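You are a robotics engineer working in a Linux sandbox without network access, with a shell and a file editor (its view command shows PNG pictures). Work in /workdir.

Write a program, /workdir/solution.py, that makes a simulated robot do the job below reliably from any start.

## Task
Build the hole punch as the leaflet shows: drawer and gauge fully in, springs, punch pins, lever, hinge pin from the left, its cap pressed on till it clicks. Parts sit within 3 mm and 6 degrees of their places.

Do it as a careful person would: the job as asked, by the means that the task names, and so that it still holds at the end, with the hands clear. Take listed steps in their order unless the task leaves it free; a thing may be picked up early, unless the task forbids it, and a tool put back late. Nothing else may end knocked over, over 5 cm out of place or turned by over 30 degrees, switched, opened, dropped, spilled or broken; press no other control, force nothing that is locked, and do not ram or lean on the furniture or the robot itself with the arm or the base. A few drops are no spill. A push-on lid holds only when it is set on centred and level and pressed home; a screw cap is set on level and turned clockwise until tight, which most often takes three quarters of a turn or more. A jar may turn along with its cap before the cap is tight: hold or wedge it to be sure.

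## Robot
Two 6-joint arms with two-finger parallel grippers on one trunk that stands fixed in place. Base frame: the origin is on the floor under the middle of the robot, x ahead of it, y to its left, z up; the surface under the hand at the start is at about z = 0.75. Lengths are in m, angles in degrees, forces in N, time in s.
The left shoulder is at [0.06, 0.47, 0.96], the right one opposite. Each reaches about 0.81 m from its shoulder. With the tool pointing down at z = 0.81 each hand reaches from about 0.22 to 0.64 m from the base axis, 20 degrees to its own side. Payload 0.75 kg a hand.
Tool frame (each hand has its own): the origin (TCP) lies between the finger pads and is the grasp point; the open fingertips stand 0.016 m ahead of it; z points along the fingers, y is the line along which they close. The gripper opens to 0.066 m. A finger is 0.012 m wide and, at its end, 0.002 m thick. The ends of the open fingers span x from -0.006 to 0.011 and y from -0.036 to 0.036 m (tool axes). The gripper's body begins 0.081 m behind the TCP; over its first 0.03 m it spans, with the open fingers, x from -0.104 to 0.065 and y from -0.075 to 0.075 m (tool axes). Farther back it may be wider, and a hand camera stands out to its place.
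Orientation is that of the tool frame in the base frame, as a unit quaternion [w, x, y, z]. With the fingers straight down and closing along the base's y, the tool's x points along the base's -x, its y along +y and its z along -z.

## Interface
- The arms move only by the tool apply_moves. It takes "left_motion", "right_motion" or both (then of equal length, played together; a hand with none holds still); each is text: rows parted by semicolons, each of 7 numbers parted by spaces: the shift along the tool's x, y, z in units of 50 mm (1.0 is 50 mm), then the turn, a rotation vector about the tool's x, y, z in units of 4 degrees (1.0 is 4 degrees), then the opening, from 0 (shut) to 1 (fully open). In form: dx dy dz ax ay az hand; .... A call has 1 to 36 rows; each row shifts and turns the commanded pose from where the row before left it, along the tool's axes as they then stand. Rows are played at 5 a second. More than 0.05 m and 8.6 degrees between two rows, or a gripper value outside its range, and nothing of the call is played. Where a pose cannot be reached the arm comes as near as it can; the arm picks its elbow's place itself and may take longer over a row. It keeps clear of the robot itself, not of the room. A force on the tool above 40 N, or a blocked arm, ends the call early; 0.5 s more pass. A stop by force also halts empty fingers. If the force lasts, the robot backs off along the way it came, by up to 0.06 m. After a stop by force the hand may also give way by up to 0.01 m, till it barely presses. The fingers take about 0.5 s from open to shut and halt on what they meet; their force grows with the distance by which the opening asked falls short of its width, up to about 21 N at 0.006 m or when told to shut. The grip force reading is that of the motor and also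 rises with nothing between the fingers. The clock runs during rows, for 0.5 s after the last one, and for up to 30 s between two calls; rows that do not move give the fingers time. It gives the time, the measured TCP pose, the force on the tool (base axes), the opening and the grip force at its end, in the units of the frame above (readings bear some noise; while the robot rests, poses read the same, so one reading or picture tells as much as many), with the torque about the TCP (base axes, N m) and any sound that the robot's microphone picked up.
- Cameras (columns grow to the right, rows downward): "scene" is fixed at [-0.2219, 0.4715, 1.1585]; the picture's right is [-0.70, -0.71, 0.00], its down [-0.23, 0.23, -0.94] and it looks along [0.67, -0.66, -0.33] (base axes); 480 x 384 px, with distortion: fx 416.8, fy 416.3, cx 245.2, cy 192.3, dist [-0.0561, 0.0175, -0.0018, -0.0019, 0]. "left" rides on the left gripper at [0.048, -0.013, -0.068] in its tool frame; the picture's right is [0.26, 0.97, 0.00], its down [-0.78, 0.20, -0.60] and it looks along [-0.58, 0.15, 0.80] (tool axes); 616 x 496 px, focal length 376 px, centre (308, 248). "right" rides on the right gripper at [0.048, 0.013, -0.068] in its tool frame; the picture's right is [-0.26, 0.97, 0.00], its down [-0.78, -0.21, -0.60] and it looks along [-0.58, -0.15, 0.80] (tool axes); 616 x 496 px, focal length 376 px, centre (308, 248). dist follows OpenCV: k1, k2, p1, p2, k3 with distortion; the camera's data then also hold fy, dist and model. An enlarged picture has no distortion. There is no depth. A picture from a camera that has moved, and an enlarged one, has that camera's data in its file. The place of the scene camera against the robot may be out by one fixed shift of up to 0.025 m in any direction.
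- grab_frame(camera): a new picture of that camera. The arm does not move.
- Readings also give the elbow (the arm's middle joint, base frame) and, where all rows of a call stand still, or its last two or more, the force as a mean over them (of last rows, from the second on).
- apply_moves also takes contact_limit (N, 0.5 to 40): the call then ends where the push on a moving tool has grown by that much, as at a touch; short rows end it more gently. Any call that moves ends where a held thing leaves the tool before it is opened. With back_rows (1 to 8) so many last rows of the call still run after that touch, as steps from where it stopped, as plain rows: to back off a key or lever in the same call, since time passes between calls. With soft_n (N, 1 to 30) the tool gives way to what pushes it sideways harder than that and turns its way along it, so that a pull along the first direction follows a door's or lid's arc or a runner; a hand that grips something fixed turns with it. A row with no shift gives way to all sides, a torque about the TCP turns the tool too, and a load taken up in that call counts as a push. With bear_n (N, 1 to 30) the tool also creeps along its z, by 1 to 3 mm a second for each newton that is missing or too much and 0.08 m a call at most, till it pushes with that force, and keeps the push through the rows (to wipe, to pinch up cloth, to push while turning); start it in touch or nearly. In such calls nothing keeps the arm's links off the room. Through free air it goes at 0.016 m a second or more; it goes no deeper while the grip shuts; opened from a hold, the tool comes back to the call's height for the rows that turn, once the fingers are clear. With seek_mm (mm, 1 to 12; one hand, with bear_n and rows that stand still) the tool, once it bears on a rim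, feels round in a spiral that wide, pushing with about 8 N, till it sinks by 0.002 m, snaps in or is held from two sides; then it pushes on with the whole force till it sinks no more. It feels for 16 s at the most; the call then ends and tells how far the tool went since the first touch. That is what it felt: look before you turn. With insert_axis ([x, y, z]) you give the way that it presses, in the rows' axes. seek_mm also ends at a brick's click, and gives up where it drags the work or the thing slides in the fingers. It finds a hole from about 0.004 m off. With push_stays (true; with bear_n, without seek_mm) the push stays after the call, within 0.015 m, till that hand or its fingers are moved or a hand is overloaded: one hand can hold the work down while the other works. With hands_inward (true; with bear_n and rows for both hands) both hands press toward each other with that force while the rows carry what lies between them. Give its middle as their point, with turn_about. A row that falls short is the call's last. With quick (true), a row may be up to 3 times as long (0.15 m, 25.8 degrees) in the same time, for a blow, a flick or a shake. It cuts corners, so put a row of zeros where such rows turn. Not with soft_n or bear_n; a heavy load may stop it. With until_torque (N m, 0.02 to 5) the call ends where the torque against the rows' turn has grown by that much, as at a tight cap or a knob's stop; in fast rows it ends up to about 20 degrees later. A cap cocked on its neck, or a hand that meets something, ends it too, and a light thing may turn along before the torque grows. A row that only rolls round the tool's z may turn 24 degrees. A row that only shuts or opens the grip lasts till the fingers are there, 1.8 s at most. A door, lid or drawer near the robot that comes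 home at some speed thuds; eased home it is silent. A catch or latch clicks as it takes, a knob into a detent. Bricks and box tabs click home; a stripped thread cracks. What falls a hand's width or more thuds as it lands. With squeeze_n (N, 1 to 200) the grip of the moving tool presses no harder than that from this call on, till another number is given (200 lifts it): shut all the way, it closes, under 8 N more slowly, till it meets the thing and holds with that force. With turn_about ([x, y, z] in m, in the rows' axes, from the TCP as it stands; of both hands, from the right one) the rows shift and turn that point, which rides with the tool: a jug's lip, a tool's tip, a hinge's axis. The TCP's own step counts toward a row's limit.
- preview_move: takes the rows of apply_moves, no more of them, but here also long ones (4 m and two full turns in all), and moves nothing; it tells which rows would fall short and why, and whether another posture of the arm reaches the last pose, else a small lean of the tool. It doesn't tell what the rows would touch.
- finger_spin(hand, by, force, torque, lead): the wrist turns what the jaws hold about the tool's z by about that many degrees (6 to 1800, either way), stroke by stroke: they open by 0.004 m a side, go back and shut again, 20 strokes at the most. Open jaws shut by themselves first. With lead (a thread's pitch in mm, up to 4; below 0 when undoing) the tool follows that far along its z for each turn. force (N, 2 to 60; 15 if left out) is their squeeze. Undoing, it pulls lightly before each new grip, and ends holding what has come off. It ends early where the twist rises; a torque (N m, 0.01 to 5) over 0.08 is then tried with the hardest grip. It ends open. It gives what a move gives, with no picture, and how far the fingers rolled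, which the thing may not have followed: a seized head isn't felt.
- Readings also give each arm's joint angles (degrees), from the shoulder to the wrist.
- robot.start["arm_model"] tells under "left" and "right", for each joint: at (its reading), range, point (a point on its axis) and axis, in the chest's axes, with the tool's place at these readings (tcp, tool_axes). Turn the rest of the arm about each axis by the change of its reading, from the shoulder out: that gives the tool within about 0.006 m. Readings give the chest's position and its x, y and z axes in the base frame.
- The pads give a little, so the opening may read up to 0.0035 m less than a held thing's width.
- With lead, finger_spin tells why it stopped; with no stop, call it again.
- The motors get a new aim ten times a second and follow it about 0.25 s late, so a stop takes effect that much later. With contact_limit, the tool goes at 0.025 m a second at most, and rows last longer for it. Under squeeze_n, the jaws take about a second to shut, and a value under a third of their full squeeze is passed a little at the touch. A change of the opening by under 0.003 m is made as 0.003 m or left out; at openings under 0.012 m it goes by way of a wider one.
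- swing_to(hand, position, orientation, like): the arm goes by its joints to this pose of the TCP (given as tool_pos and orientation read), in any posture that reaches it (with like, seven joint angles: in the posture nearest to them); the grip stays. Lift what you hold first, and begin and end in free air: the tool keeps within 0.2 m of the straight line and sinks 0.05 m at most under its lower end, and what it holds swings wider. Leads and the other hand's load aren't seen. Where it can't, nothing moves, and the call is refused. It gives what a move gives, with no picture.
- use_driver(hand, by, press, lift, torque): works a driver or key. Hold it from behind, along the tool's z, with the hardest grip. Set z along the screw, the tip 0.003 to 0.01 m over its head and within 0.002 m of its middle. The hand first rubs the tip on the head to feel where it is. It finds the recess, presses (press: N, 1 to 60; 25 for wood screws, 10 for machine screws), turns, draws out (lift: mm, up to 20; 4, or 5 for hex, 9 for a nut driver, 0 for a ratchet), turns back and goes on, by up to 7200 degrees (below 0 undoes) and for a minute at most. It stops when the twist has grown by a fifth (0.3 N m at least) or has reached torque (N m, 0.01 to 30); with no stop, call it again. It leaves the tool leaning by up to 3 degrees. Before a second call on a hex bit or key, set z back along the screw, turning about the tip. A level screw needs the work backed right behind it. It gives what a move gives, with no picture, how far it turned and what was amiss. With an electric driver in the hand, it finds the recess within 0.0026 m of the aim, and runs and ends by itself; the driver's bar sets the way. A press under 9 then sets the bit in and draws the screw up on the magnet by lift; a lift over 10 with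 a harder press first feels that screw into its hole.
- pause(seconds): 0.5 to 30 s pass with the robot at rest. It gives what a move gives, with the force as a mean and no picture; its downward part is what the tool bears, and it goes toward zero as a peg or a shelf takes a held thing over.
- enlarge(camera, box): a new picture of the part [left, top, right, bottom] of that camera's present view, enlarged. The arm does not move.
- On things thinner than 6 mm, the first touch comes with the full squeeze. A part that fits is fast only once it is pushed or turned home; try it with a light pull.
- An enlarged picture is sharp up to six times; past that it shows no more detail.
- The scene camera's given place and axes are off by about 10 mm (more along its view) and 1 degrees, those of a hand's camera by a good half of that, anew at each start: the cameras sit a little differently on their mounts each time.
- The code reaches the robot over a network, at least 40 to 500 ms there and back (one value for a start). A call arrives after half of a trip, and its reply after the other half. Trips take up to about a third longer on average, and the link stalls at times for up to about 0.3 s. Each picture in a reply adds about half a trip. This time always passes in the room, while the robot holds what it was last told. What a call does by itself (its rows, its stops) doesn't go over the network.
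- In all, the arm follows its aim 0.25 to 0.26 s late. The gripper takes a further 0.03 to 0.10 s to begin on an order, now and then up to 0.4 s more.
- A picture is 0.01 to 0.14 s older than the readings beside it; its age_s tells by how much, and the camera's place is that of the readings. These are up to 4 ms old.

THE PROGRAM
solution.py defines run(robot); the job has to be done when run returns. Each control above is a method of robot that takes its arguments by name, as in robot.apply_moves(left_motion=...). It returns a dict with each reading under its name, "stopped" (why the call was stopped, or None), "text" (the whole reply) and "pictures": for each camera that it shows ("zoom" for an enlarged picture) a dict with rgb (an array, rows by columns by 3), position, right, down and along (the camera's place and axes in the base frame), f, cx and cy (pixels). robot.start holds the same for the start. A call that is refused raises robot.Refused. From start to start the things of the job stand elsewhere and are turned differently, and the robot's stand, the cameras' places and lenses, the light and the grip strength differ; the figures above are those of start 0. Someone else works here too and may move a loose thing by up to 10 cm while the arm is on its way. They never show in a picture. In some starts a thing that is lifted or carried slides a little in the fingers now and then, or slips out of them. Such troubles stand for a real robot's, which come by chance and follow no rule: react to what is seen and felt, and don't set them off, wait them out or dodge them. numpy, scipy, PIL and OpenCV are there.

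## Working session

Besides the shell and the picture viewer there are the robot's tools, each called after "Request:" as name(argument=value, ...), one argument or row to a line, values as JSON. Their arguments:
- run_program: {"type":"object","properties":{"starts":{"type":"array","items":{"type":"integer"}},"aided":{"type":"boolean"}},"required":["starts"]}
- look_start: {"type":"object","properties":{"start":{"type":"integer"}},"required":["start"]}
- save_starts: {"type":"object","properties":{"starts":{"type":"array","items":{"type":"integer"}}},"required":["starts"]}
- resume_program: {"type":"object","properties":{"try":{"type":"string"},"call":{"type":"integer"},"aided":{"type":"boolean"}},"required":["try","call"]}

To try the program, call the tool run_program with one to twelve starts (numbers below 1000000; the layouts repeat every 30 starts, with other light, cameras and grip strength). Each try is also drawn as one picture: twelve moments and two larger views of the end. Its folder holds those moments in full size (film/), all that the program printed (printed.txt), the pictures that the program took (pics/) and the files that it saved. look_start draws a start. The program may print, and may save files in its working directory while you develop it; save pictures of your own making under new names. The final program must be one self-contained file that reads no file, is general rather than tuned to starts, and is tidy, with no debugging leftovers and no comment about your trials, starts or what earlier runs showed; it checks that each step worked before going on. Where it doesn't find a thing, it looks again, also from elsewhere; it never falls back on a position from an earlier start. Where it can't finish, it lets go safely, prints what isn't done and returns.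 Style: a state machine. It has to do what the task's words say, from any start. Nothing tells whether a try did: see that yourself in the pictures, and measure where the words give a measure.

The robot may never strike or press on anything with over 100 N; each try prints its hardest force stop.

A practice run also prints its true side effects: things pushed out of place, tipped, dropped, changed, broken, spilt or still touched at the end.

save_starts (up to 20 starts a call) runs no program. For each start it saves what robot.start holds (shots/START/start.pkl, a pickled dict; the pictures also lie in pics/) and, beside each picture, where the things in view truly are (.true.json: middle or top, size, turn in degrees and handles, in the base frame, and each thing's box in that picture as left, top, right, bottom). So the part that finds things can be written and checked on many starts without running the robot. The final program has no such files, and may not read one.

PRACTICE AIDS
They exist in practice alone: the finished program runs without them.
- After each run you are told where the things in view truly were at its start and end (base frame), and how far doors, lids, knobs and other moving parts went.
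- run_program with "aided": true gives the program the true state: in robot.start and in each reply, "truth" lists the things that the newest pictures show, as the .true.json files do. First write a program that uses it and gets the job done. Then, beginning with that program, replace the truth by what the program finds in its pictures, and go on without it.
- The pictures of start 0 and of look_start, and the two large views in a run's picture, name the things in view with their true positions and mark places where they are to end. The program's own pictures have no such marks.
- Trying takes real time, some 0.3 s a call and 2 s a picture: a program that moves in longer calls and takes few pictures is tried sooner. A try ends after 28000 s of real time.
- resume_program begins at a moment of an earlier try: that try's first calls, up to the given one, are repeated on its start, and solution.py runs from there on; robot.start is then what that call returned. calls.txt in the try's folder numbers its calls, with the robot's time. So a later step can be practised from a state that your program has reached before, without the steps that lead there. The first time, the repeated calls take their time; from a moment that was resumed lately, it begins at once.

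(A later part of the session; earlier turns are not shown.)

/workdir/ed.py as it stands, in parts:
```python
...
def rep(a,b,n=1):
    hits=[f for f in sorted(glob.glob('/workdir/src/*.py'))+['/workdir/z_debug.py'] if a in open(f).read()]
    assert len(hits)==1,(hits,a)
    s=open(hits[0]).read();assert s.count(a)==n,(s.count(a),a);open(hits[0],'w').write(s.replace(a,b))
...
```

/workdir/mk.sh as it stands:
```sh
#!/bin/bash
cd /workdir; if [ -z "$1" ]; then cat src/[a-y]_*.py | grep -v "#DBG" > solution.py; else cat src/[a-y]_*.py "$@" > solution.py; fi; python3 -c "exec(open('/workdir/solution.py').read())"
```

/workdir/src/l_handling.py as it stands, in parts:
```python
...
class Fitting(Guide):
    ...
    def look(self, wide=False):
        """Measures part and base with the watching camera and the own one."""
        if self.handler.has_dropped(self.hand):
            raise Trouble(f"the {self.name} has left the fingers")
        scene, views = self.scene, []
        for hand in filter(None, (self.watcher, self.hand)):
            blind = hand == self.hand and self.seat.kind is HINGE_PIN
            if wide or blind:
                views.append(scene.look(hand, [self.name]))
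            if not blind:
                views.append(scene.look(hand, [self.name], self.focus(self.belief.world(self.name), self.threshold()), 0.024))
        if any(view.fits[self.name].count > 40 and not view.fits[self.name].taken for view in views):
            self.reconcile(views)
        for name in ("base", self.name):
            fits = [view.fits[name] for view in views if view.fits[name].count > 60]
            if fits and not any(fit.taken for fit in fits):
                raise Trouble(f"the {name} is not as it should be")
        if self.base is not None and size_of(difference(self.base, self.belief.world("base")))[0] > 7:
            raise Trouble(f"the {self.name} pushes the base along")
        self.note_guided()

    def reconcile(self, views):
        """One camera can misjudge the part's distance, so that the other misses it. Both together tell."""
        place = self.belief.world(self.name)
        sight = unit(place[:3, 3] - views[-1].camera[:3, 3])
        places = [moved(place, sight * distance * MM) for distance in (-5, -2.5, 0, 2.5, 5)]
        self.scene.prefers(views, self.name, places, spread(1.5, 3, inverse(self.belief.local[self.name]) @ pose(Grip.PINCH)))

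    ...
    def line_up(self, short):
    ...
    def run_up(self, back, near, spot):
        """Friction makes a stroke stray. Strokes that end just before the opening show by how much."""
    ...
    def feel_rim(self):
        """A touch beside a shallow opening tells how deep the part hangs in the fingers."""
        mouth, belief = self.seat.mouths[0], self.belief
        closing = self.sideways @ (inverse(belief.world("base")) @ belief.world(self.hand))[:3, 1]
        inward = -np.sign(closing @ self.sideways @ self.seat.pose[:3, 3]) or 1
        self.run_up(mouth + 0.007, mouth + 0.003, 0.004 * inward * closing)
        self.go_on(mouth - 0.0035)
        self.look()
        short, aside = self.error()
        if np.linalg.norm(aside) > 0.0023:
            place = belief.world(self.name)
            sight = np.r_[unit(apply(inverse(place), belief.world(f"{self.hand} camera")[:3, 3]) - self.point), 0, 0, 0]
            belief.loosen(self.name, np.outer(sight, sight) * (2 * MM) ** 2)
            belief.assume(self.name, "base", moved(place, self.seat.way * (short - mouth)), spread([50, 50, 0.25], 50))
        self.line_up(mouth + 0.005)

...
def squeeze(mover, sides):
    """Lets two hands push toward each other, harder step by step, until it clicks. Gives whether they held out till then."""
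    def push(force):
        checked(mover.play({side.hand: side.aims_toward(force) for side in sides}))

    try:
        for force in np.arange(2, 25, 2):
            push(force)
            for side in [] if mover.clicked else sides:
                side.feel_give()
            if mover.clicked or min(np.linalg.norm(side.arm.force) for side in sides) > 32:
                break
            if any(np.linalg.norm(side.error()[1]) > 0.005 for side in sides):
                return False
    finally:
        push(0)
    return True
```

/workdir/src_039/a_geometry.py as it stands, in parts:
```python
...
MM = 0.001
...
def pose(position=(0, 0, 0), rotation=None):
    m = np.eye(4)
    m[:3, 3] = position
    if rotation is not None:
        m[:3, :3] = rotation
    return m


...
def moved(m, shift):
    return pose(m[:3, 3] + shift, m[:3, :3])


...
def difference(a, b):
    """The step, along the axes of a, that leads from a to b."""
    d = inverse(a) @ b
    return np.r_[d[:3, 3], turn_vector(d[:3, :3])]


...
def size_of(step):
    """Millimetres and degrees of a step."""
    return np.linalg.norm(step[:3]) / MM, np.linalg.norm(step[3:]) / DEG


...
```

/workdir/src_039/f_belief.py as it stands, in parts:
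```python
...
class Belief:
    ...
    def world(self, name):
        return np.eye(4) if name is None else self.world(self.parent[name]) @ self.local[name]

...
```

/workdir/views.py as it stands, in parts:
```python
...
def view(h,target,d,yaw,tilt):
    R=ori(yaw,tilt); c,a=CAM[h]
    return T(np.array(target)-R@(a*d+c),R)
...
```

```bash
cd /workdir; cat src/i_routes.py src/k_plans.py; for s in 95 33 54 50 51; do echo == $s; grep -E "PRINT|STOPPED|REFUSED" runs/039_start$s/out.txt | cut -c1-200; done
```

```text
# ---------------------------------------------------------------- ways through the room

DOWN = np.diag([-1.0, 1.0, -1.0])


class Trouble(Exception):
    """A step did not go as planned."""


def facing(yaw, lean):
    """The tool's axes when it points down, leaning by some degrees, with its camera looking toward the yaw."""
    return turn(Z * yaw * DEG) @ turn(Y * -lean * DEG) @ DOWN


class Router:
    """Finds viewpoints and free ways, and goes along them."""

    def __init__(self, scene):
        self.scene, self.belief, self.mover = scene, scene.belief, scene.mover

    def load(self, hand):
        name = self.scene.held_by(hand)
        return name and (self.scene.shapes[name], self.belief.local[name])

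    def above(self, hand, tool, height):
        """The pose so much higher, drawn in toward the shoulder where the arm would be stretched out."""
        inward = unit((self.belief.world(f"{hand} shoulder") - tool)[:3, 3] * (X + Y))
        tops = np.array([moved(tool, height * (Z + inward * share)) for share in np.linspace(0, 1, 11)])
        bends = self.belief.joints_for(hand, tops)[:, 2]
        return tops[np.argmax(np.minimum(bends, min(45 * DEG, self.belief.joints_for(hand, tool)[2] - DEG)))]

    def way_to(self, hand, goal, margin, gap=None):
        """The lowest way that goes up, across and down and keeps the margin; None if there is none."""
        start, load = self.belief.world(hand), self.load(hand)
        floor = max(start[2, 3], goal[2, 3])
        for rise in (0, 0.02, 0.045, 0.075, 0.11, 0.15):
            level = max(floor, min(start[2, 3], goal[2, 3]) + rise)
            tops = [self.above(hand, end, level - end[2, 3]) if rise else end for end in (start, goal)]
            first, last = (self.belief.joints_for(hand, top) for top in tops)
            across = np.linspace(first, last, int(np.abs(last - first).max() / (2.5 * DEG)) + 2)
            path = np.vstack([self.mover.line_to(hand, tops[0]), across, self.mover.line_to(hand, goal, tops[1])])
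            if joint_margin(path[1:]).min() > min(0, joint_margin(path[0])) and self._free(hand, path, across, margin, gap, load):
                return path
        return None

    def _free(self, hand, path, across, margin, gap, load):
        def room(joints):
            return self.scene.clearance(hand, self.belief.tool_at(hand, joints), gap, load, within=margin + MM)

        ends = min(room(path[0]), room(path[-1]), margin) - MM
        arm_ends = min(self.scene.arm_clearance(hand, path[0]), max(self.scene.arm_clearance(hand, path[-1]), 0.015), 0.035) - 3 * MM
        return (all(room(joints) > margin for joints in across[1:-1]) and all(room(joints) > ends for joints in path[::2])
                and all(self.scene.arm_clearance(hand, joints) > arm_ends for joints in path[::2]))

    def travel(self, hand, goal, opening=None):
        """Takes the tool to a pose in free air; the other arm makes way if it has to."""
        gap = max(self.scene.arms[hand].gap, opening or 0)
        crowded = bool(self.scene.arm_clearance(hand, self.belief.joints_for(hand, goal)) < 0.015)
        for margin, parked in ((0.015, [other(hand)] * crowded), (0.015, [other(hand)]), (0.006, []), (0.006, [hand])):
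            for idle in parked:
                if not self.scene.held_by(idle):
                    self.park(idle)
            path = self.way_to(hand, goal, margin, gap)
            if path is not None:
                reason = self.mover.follow(hand, path, 0.5 if self.scene.held_by(hand) else 0.9, opening)
                if reason:
                    raise Trouble(f"the {hand} hand was stopped on its way: {reason}")
                return
        raise Trouble(f"there is no free way for the {hand} hand")

    def lift(self, hand):
        """Raises a hand that is down among the things."""
        tool = self.belief.world(hand)
        if self.scene.clearance(hand, tool, load=self.load(hand)) < 0.025 or tool[2, 3] < 0.06:
            self.mover.glide(hand, self.above(hand, tool, 0.035), free=False)

    def park(self, hand):
        """Takes an arm to its own side, high over the table."""
        side = 1 if hand == "left" else -1
        goal = self.belief.world("stand") @ pose([0.32, side * 0.40, 1.02], facing(-side * 15, 0))
        if size_of(difference(self.belief.world(hand), goal))[0] > 30:
            ways = (self.way_to(hand, goal, margin) for margin in (0.015, 0.003))
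            path = next((way for way in ways if way is not None), None)
            if path is None:
                path = self.belief.joints_for(hand, np.array([self.above(hand, self.belief.world(hand), 0.08), goal]))
            self.mover.follow(hand, path, 0.9)

    def viewpoints(self, hand, target, dislike, distances, spots=((0, -0.2),), leans=range(-30, 31, 10)):
        """Reachable tool poses whose camera sees the target, best first; dislike rates the lines of view in degrees."""
        mount = self.belief.local[f"{hand} camera"]
        axes = np.array([facing(yaw, lean) for yaw in range(-180, 180, 15) for lean in leans])
        tools, costs = [], []
        for (rank, distance), (place, spot) in itertools.product(enumerate(distances), enumerate(spots)):
            ray = mount[:3, :3] @ unit([*spot, 1])
            tool = np.tile(np.eye(4), (len(axes), 1, 1))
            tool[:, :3, :3], tool[:, :3, 3] = axes, target - axes @ (mount[:3, 3] + ray * distance)
            tools.append(tool)
            costs.append(dislike(axes @ ray) + 4 * rank + place)
        tools, costs = np.concatenate(tools), np.concatenate(costs)
        joints = self.belief.joints_for(hand, tools)
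        costs += np.abs(joints - self.scene.arms[hand].joints).sum(1) / DEG / 25 + np.abs(joints[:, 3]) / DEG / 10
        order = np.argsort(costs)
        order = order[joint_margin(joints[order]) > 8]
        return tools[order], joints[order], costs[order]

    def view_from_above(self, hand, target, sight=-Z, distances=(0.26, 0.3, 0.34)):
        """Takes a camera over a point; False if it cannot get there."""
        tools, angles, _ = self.viewpoints(hand, target, lambda rays: angle_between(rays, sight), distances)
        for tool, joints in zip(tools[:60], angles):
            if tool[2, 3] > 0.125 and self.scene.clearance(hand, tool, FULL_GAP) > 0.025:
                if self.scene.arm_clearance(hand, joints) < 0.045:
                    self.park(other(hand))
                self.travel(hand, tool, FULL_GAP)
                return True
        return False

    def posts(self, hand, points, way, partner_poses, but, beside):
        """Tool poses, best first, whose camera sees the points across a way, and from another side than a given line of view."""
        scene, partner, arm = self.scene, other(hand), self.scene.arms[hand]
        target, mount = points.mean(0), self.belief.local[f"{hand} camera"]
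        partner_joints = [self.belief.joints_for(partner, tool) for tool in partner_poses]
        screens = scene.things(but) + scene.furniture() + [(scene.hand_shape(partner), partner_poses[0])]

        def dislike(rays):
            along = np.maximum(0, np.abs(angle_between(rays, way) - 90) - 25)
            if beside is None:
                return along / 2
            return along / 4 + np.maximum(0, np.abs(angle_between(np.cross(rays, way), np.cross(beside, way)) - 90) - 40) / 2

        def hidden(tool):
            eye = (tool @ mount)[:3, 3]
            return np.any([shape.hides(apply(inverse(place), eye), apply(inverse(place), points)) for shape, place in screens], 0)

        spots = ((0, -0.2), (0, -0.38), (-0.35, -0.35), (0.35, -0.35))
        tools, angles, costs = self.viewpoints(hand, target, dislike, (0.19, 0.23, 0.27, 0.32), spots, range(-20, 51, 10))
        if arm.opening == FULL_GAP and not self.load(hand):
            here = self.belief.world(hand)
            sight = target - (here @ mount)[:3, 3]
            tools, angles = np.concatenate([[here], tools]), np.vstack([arm.joints, angles])
            costs = np.r_[dislike(sight) + (np.linalg.norm(sight) - 0.19) * 100, costs]
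        shown = scene.shows(hand, tools @ mount, points)
        costs = costs + 60 * (1 - shown.mean(1))
        queue = [(costs[k], k, False) for k in np.flatnonzero((shown.mean(1) > 0.5) & (tools[:, 2, 3] > 0.06))]
        heapq.heapify(queue)
        while queue:
            cost, k, rated = heapq.heappop(queue)
            if not rated:
                covered = hidden(tools[k])
                if (shown[k] * ~covered).mean() > 0.25:
                    heapq.heappush(queue, (cost + 80 * covered.mean(), k, True))
            elif scene.clearance(hand, tools[k], FULL_GAP) > 0.02:
                if all(scene.arm_clearance(hand, angles[k], joints) > 0.04 for joints in partner_joints):
                    yield tools[k]

    def watch(self, hand, points, way, partner_poses, but=(), beside=None):
        """Takes a camera to the best post that it can get to. Gives whether there is one."""
        for tool in itertools.islice(self.posts(hand, points, way, partner_poses, but, beside), 60):
            if np.array_equal(tool, self.belief.world(hand)):
                return True
            path = self.way_to(hand, tool, 0.015, FULL_GAP)
            if path is not None:
                return not self.mover.follow(hand, path, 0.9, FULL_GAP)
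        return False
# ---------------------------------------------------------------- choosing hand and grip

HOVER, STAND_OFF = 0.04, 0.012


class Plan:
    """Which hand takes a part, how it holds it, and how the part is spun about its axis at each end."""

    def __init__(self, hand, grip, lean, cost):
        self.hand, self.grip, self.lean, self.cost = hand, grip, lean, cost
        self.hold = grip.tool(lean)
        self.pick_spin = self.place_spin = self.opening = self.release = None


class Planner:
    """Weighs grips for reach and room, at the pick and at the goal."""

    def __init__(self, scene):
        self.scene, self.belief = scene, scene.belief

    def _options(self, plan, name, kind, poses, gaps, picking):
        """The cheapest spin, with the widest opening, at which the hand fits at all the part's poses."""
        spins = kind.spins()
        tools = np.array([[place @ spin @ plan.hold for place in poses] for spin in spins])
        joints = self.belief.joints_for(plan.hand, tools)
        margin = joint_margin(joints).min(1)
        stretch = np.maximum(0, 60 - joints[..., 2].min(1) / DEG)
        costs = 60 / np.maximum(margin, 1) + np.abs(joints[..., 3]).max(1) / DEG / 30 + stretch ** 2 / 25
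        slant = np.abs(tools[:, 0, 2, 1])
        usable = (margin > 4) & (tools[:, 0, 2, 2] < (-0.48 if plan.grip.width else -0.1)) & (slant < (0.2 if picking else 0.05))
        best = None
        for k in sorted(np.flatnonzero(usable), key=lambda k: costs[k] + 30 * slant[k]):
            if best is not None and costs[k] > best[0]:
                break
            for rank, gap in enumerate(gaps):
                room = min(self.scene.clearance(plan.hand, moved(tool, Z * 2.8 * MM * picking), gap, but=[name], within=0.008)
                           for tool in tools[k])
                if room > 0.3 * MM:
                    cost = costs[k] + 30 * slant[k] + 3 * rank + (0.008 - room) / MM + 25 * (room < 1.5 * MM)
                    best = (cost, spins[k], gap) if best is None or cost < best[0] else best
                    break
        return best

    def plans(self, name, kind, source, goals, fitting):
        """All plans that take a part from a pose through the goal poses, the best first."""
        found = []
        for hand, grip in itertools.product(HANDS, kind.grips):
            for rank, lean in enumerate(grip.leans if grip.for_fitting or not fitting else ()):
                plan = Plan(hand, grip, lean, grip.cost + 2.5 * rank)
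                pick = self._options(plan, name, kind, [source, moved(source, Z * HOVER)], grip.width + np.array([0.016, 0.009]), True)
                place = pick and self._options(plan, name, kind, goals, grip.width + np.array([0.008, 0.005]), not fitting)
                if place:
                    plan.cost += pick[0] + place[0]
                    (plan.pick_spin, plan.opening), (plan.place_spin, plan.release) = pick[1:], place[1:]
                    found.append(plan)
        return sorted(found, key=lambda plan: plan.cost)

    def to_seat(self, name, source):
        seat, base = SEATS[name], self.belief.world("base")
        goals = [base @ seat.short(distance) for distance in (seat.let_go, seat.mouths[0] + STAND_OFF)]
        return self.plans(name, seat.kind, source, goals, True)

    def to_push(self, name, hands):
        """The best plan for shut fingertips that follow a part into its seat."""
        seat, found = SEATS[name], []
        start = seat.misfit(self.belief.local[name], seat.push.point)[0] + STAND_OFF
        way = [self.belief.world("base") @ seat.short(distance) for distance in np.linspace(0, start, 5)]
        for hand, (rank, lean) in itertools.product(hands, enumerate(seat.push.leans)):
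            plan = Plan(hand, seat.push, lean, 4 * rank)
            place = self._options(plan, name, seat.kind, way, [0.0], False)
            if place:
                plan.cost, plan.place_spin = plan.cost + place[0], place[1]
                found.append(plan)
        return min(found, key=lambda plan: plan.cost, default=None)

    def free_spots(self, name):
        """Poses in which a part can lie on the board, well away from other things."""
        kind, things = SEATS[name].kind, self.scene.things([None, name])
        for yaw, x, y in itertools.product(range(0, 360, 30), (-0.1, -0.07, -0.03, 0.02), np.arange(-0.24, 0.25, 0.03)):
            spot = pose([x, y, 0], turn(Z * yaw * DEG)) @ kind.rests[0]
            corners = apply(spot, kind.shape.corners)
            on_board = corners[:, 0].min() > -0.115 and np.abs(corners[:, 1]).max() < 0.34
            on_mat = ((np.abs(corners[:, 0]) < 0.08) & (np.abs(corners[:, 1]) < 0.09)).any()
            if on_board and not on_mat and BOARD.gap_to(kind.shape, moved(spot, Z * 0.004), 0.004) > 0.002:
                room = min(shape.gap_to(kind.shape, inverse(place) @ spot) for shape, place in things)
                if room > 0.015:
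                    yield spot, room

    def stopover(self, name):
        """A free spot on the board from which the part can be taken to its seat, and the plan to get it there."""
        kind, source, choices = SEATS[name].kind, self.belief.world(name), []
        if not self.plans(name, kind, source, [source], False):
            return None
        for spot, room in self.free_spots(name):
            ease = max(joint_margin(self.belief.joints_for(hand, spot @ kind.grips[0].tool(20))) for hand in HANDS)
            if ease > 6:
                choices.append((np.linalg.norm(spot[:2, 3] - self.belief.world("stand")[:2, 3]) - room - min(ease, 25) / 500, spot))
        found = []
        for count, (_, spot) in enumerate(sorted(choices, key=lambda choice: choice[0])):
            if count > (60 if found else 400):
                break
            first = self.plans(name, kind, source, [spot, moved(spot, Z * HOVER)], False)
            second = first and self.to_seat(name, spot)
            if second:
                found.append((first[0].cost + second[0].cost, spot, first[0]))
        return min(found, key=lambda entry: entry[0])[1:] if found else None

    def resting_spot(self, name, plan):
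        """A near spot where a held part can be laid down, and taken up again for its seat."""
        here, kind = self.belief.world(name), SEATS[name].kind
        spots = sorted((spot for spot, _ in self.free_spots(name)), key=lambda spot: size_of(difference(here, spot)) @ np.ones(2))
        for choosy, spot in itertools.product((True, False), spots):
            place = self._options(plan, name, kind, [spot, moved(spot, Z * HOVER)], plan.grip.width + np.array([0.008, 0.005]), True)
            if place and (not choosy or self.to_seat(name, spot)):
                _, plan.place_spin, plan.release = place
                return spot
        raise Trouble(f"there is no room to lay the {name} down")


== 95
[214] PRINT Trouble in check: the left spring sits wrongly
[387] PRINT Trouble in pick: the right spring is not where it was
[419] PRINT Trouble in locate: the right spring is nowhere to be seen
[447] PRINT Trouble in locate: the right spring is nowhere to be seen
[478] PRINT Trouble in locate: the right spring is nowhere to be seen
[509] PRINT Trouble in locate: the right spring is nowhere to be seen
[540] PRINT Trouble in locate: the right spring is nowhere to be seen
[547] PRINT Not done: right spring, left pin, right pin, lever, hinge pin, cap
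== 33
[625] PRINT Trouble in press: the cap has not clicked
[699] PRINT Trouble in press: the cap has not clicked
[770] PRINT Trouble in press: the cap has not clicked
[841] PRINT Trouble in press: the cap has not clicked
[910] PRINT Trouble in press: the cap has not clicked
[978] STOPPED stopped in row 5 (left hand): the arm was blocked (hand on something outside); the commanded pose is now the measured one
[981] PRINT Trouble in press: the robot stopped: stopped in row 5 (left hand): the arm was blocked (hand on something outside); the commanded pose is now the measured one
[1049] STOPPED stopped in row 5 (left hand): the arm was blocked (hand on something outside); the commanded pose is now the measured one
[1052] PRINT Trouble in press: the robot stopped: stopped in row 5 (left hand): the arm was blocked (hand on something outside); the commanded pose is now the measured one
[1061] PRINT Not done: hinge pin, cap
== 54
[540] PRINT Trouble in press: the cap has not clicked
[596] PRINT Trouble in press: the cap has not clicked
[640] PRINT Trouble in press: the cap has not clicked
[691] PRINT Trouble in press: the cap has not clicked
[744] PRINT Trouble in press: the cap has not clicked
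[794] PRINT Trouble in press: the cap has not clicked
[850] PRINT Trouble in press: the cap has not clicked
[859] PRINT Not done: hinge pin, cap
== 50
[375] STOPPED stopped in row 7 (right hand): the held thing left the tool; the commanded pose is now the measured one
[376] PRINT Trouble in pick: the robot stopped: stopped in row 7 (right hand): the held thing left the tool; the commanded pose is now the measured one
[510] PRINT Trouble in relay: there is no way to take the cap
[641] PRINT The hole punch is built.
== 51
[123] PRINT Trouble in insert: the gauge has missed its opening
[240] REFUSED apply_moves row 1 steps farther than a row can; nothing moved
[241] PRINT Trouble in insert: the robot stopped: refused: row 1 steps farther than a row can; nothing moved
[283] PRINT Trouble in check: the right spring sits wrongly
[675] PRINT The hole punch is built.
```

```bash
cd /workdir; cat ed.py; cat > e22.py <<'EOF'
from ed import *
rep('''        scene, views = self.scene, []
        for hand in filter(None, (self.watcher, self.hand)):''','''        scene, views, before = self.scene, [], self.belief.local[self.name]
        for hand in filter(None, (self.watcher, self.hand)):''')
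rep('''        if any(view.fits[self.name].count > 40 and not view.fits[self.name].taken for view in views):
            self.reconcile(views)
''','''        shift, angle = size_of(difference(before @ pose(self.point), self.belief.local[self.name] @ pose(self.point)))
        if shift > 2.5 or angle > 6 or any(view.fits[self.name].count > 40 and not view.fits[self.name].taken for view in views):
            self.reconcile(views, self.belief.world(self.hand) @ before)
''')
rep('''    def reconcile(self, views):
        """One camera can misjudge the part's distance, so that the other misses it. Both together tell."""''','''    def reconcile(self, views, expected):
        """One camera can misjudge the part, above all its distance, so that the other misses it. Both together tell."""''')
rep('''        places = [moved(place, sight * distance * MM) for distance in (-5, -2.5, 0, 2.5, 5)]
''','''        places = [expected] + [moved(place, sight * distance * MM) for distance in (-5, -2.5, 0, 2.5, 5)]
''')
rep('''        self.run_up(mouth + 0.007, mouth + 0.003, 0.004 * inward * closing)''','''        self.line_up(mouth + 0.008)
        self.run_up(mouth + 0.007, mouth + 0.003, 0.004 * inward * closing)''')
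rep('''"""Lets two hands push toward each other, harder step by step, until it clicks. Gives whether they held out till then."""''',
'''"""Lets two hands push toward each other, harder step by step, up to a click or the full force. False if one slid off."""''')
EOF
python3 e22.py; ./mk.sh z_debug.py; cat src/d_vision.py | head -150
```

```text
import glob
def rep(a,b,n=1):
    hits=[f for f in sorted(glob.glob('/workdir/src/*.py'))+['/workdir/z_debug.py'] if a in open(f).read()]
    assert len(hits)==1,(hits,a)
    s=open(hits[0]).read();assert s.count(a)==n,(s.count(a),a);open(hits[0],'w').write(s.replace(a,b))
def repspan(a,z,b):
    "replace from the start of a up to (not including) z"
    hits=[f for f in sorted(glob.glob('/workdir/src/*.py')) if a in open(f).read()]
    assert len(hits)==1,(hits,a)
    s=open(hits[0]).read();assert s.count(a)==1,a;i=s.index(a);j=s.index(z,i+len(a)) if z else len(s);open(hits[0],'w').write(s[:i]+b+s[j:])
# ---------------------------------------------------------------- pictures and fitting

class View:
    """One picture with the camera's pose and the things that may stand in the way."""

    def __init__(self, picture, camera=None):
        self.rgb = picture["rgb"]
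        self.f, self.centre = picture["f"], np.array([picture["cx"], picture["cy"]]) - 0.5
        self.size = np.array(self.rgb.shape[1::-1])
        self.camera = camera
        self.screens, self.hands = [], []
        self.smooth = cv2.GaussianBlur(np.sqrt(self.rgb.astype(np.float32) + 12) * 20, (0, 0), 0.8)
        slope = np.linalg.norm(self.smooth[::4, 2::4] - self.smooth[::4, :-2:4], axis=2) / 2
        self.grain = max(0.7, np.median(slope[slope > 0.05]))

    def project(self, points):
        """Pixels of points in the camera's frame."""
        return points[..., :2] / np.maximum(points[..., 2:], 1e-3) * self.f + self.centre

    def pixels(self, points):
        return self.project(apply(inverse(self.camera), points))

    def within(self, pixels, margin=3):
        return ((pixels > margin) & (pixels < self.size - 1 - margin)).all(-1)

    def on_plane(self, pixels, height):
        """Where the rays through the pixels meet a level plane."""
        rays = np.insert((np.asarray(pixels, float) - self.centre) / self.f, 2, 1, axis=-1) @ self.camera[:3, :3].T
        return self.camera[:3, 3] + rays * (height - self.camera[2, 3]) / np.minimum(rays[..., 2:], -1e-3)

    def sample(self, pixels):
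        flat = pixels.reshape(len(pixels), -1, 2).astype(np.float32)
        values = cv2.remap(self.smooth, flat, None, cv2.INTER_LINEAR, borderMode=cv2.BORDER_REPLICATE)
        return values.reshape(pixels.shape[:-1] + (3,))

    def hidden(self, points):
        hidden = np.zeros(len(points), bool)
        for shape, place, swell in self.screens if len(points) else []:
            back = inverse(place)
            hidden |= shape.hides(apply(back, self.camera[:3, 3]), apply(back, points), swell)
        return hidden

    def contrast(self, pixels, normals, reach):
        """Edge strength, in units of the grain, along the normals at each pixel from -reach to reach."""
        across = np.arange(-reach - 1, reach + 2)[None, :, None, None] * normals[:, None, None]
        along = np.array([-1.5, 0, 1.5])[None, None, :, None] * (normals[:, ::-1] * [1, -1])[:, None, None]
        profile = self.sample(pixels[:, None, None] + across + along).mean(2)
        return np.linalg.norm(profile[:, 2:] - profile[:, :-2], axis=2) / 2 / self.grain


class Edges:
    """The edge samples of a shape that one view shows, and how they move with the shape's pose."""

    def __init__(self, view, shape, place, step=5.0, most=450):
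        relative = inverse(view.camera) @ place
        eye = inverse(relative)[:3, 3]
        index, points, probes, outline = shape.edges_facing(eye)
        local = apply(relative, points)
        pixels = view.project(local)
        run = view.project(local + shape.tangent[index] @ relative[:3, :3].T * shape.spacing) - pixels
        length = np.linalg.norm(run, axis=1) * view.within(pixels) * (local[:, 2] > 0.02)
        step = max(step, length.sum() / (2.5 * most))
        keep = np.flatnonzero(shape.rank[index] < length / step)
        keep = keep[~shape.hides(eye, probes[keep])]
        keep = keep[~view.hidden(apply(place, probes[keep]))]
        if len(keep) > most:
            keep = keep[np.linspace(0, len(keep) - 1, most).astype(int)]
        self.view, self.count = view, len(keep)
        self.index, self.points, self.pixels, self.outline = index[keep], points[keep], pixels[keep], outline[keep]
        self.normals = unit(run[keep])[:, ::-1] * [1, -1]
        local = local[keep]
        inward = -(self.normals * local[:, :2]).sum(1) / local[:, 2]
        self.gradient = np.c_[self.normals, inward] * view.f / local[:, 2:] @ relative[:3, :3]
        self.jacobian = np.c_[self.gradient, np.cross(self.points, self.gradient)]

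    def peaks(self, reach):
        """Offsets and merits of the picture's edges along each sample's normal."""
        strength = self.view.contrast(self.pixels, self.normals, reach + 1)
        before, here, after = strength[:, :-2], strength[:, 1:-1], strength[:, 2:]
        peak = (here >= before) & (here > after) & (here > 1.6)
        rival = cv2.dilate(strength.astype(np.float32), np.ones((1, 7), np.uint8))[:, 1:-1]
        offsets = np.arange(-reach, reach + 1) + peak * 0.5 * (before - after) / np.minimum(before - 2 * here + after, -1e-6)
        return offsets, peak * (here ** 2 / (here ** 2 + 12)) * (here / (rival + 1e-6))


def nearest_peaks(offsets, merits, expected, width):
    """The best edge near each expected offset, and its merit less the distance."""
    worth = merits * np.exp(-0.5 * ((offsets - expected[:, None]) / width) ** 2)
    best = worth.argmax(1)
    rows = np.arange(len(best))
    return offsets[rows, best], worth[rows, best]


class Fit:
    """A pose found in pictures: how sure it is, and which share of the expected edges was there."""

    def __init__(self, place, covariance, support=0.0, count=0):
        self.pose, self.covariance, self.support, self.count = place, covariance, support, count


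def gather_edges(sights, place, reach, most=450):
    groups = [Edges(view, shape, place, most=most // len(sights) + 40) for view, shape in sights]
    groups = [group for group in groups if group.count]
    if sum(group.count for group in groups) < 6:
        return None
    offsets, merits = (np.vstack(part) for part in zip(*(group.peaks(reach) for group in groups)))
    return np.vstack([group.jacobian for group in groups]), offsets, merits


def best_start(jacobian, offsets, merits, covariance, tries):
    """Lets many poses drawn from the covariance slide onto the edges, and gives the best one's step."""
    reach = offsets.shape[1] // 2
    grid = np.arange(-reach, reach + 1)
    values, vectors = np.linalg.eigh(covariance)
    root = vectors * np.sqrt(np.maximum(values, 1e-18))
    basis = jacobian @ root
    draws = np.random.default_rng(0).normal(size=(tries, 6)) * np.linspace(0, 1.5, tries)[:, None] ** 0.5
    rows = np.arange(len(basis))
    for width in (reach / 4 + 1, reach / 8 + 1, 1.5, 1.0):
        worth = merits[:, None, :] * np.exp(-0.5 * ((offsets[:, None, :] - grid[None, :, None]) / width) ** 2)
        aim, weight = np.take_along_axis(offsets, worth.argmax(2), 1), worth.max(2)
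        for _ in range(3):
            shift = draws @ basis.T
            cell = np.clip(np.round(shift).astype(int) + reach, 0, 2 * reach)
            w = weight[rows, cell] * (np.abs(shift) < reach + 1)
            normal = np.einsum("kn,ni,nj->kij", w, basis, basis, optimize=True) / (4 * width ** 2) + np.eye(6)
            draws = np.linalg.solve(normal, ((w * aim[rows, cell]) @ basis / (4 * width ** 2))[..., None])[..., 0]
    shift = draws @ basis.T
    cell = np.clip(np.round(shift).astype(int) + reach, 0, 2 * reach)
    score = (weight[rows, cell] * (np.abs(shift) < reach + 1)).sum(1) - (draws ** 2).sum(1) * (0.3 + len(rows) / 300)
    return root @ draws[score.argmax()]


def fit_shape(sights, guess, covariance, start=None, scatter=None):
    """Fits a shape's edges to its views, held to the guess by the covariance of its step."""
    place, scatter = guess if start is None else start, covariance if scatter is None else scatter
    stiffness = np.linalg.inv(covariance)
    found = gather_edges(sights, place, 1, 100)
    if found is None:
        return Fit(guess, covariance)
    wander = np.percentile(np.sqrt(np.einsum("ni,ij,nj->n", found[0], scatter, found[0])), 80)
    if wander > 1:
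        found = gather_edges(sights, place, int(np.clip(2.5 * wander, 5, 40)), 200) or found
        place = stepped(place, best_start(*found, scatter, int(np.clip(25 * wander, 40, 200))))
    for width in (2.5, 1.5, 1.0):
        found = gather_edges(sights, place, 6)
        if found is None:
            return Fit(guess, covariance)
        jacobian, offsets, merits = found
        step, pull = np.zeros(6), difference(guess, place)
```

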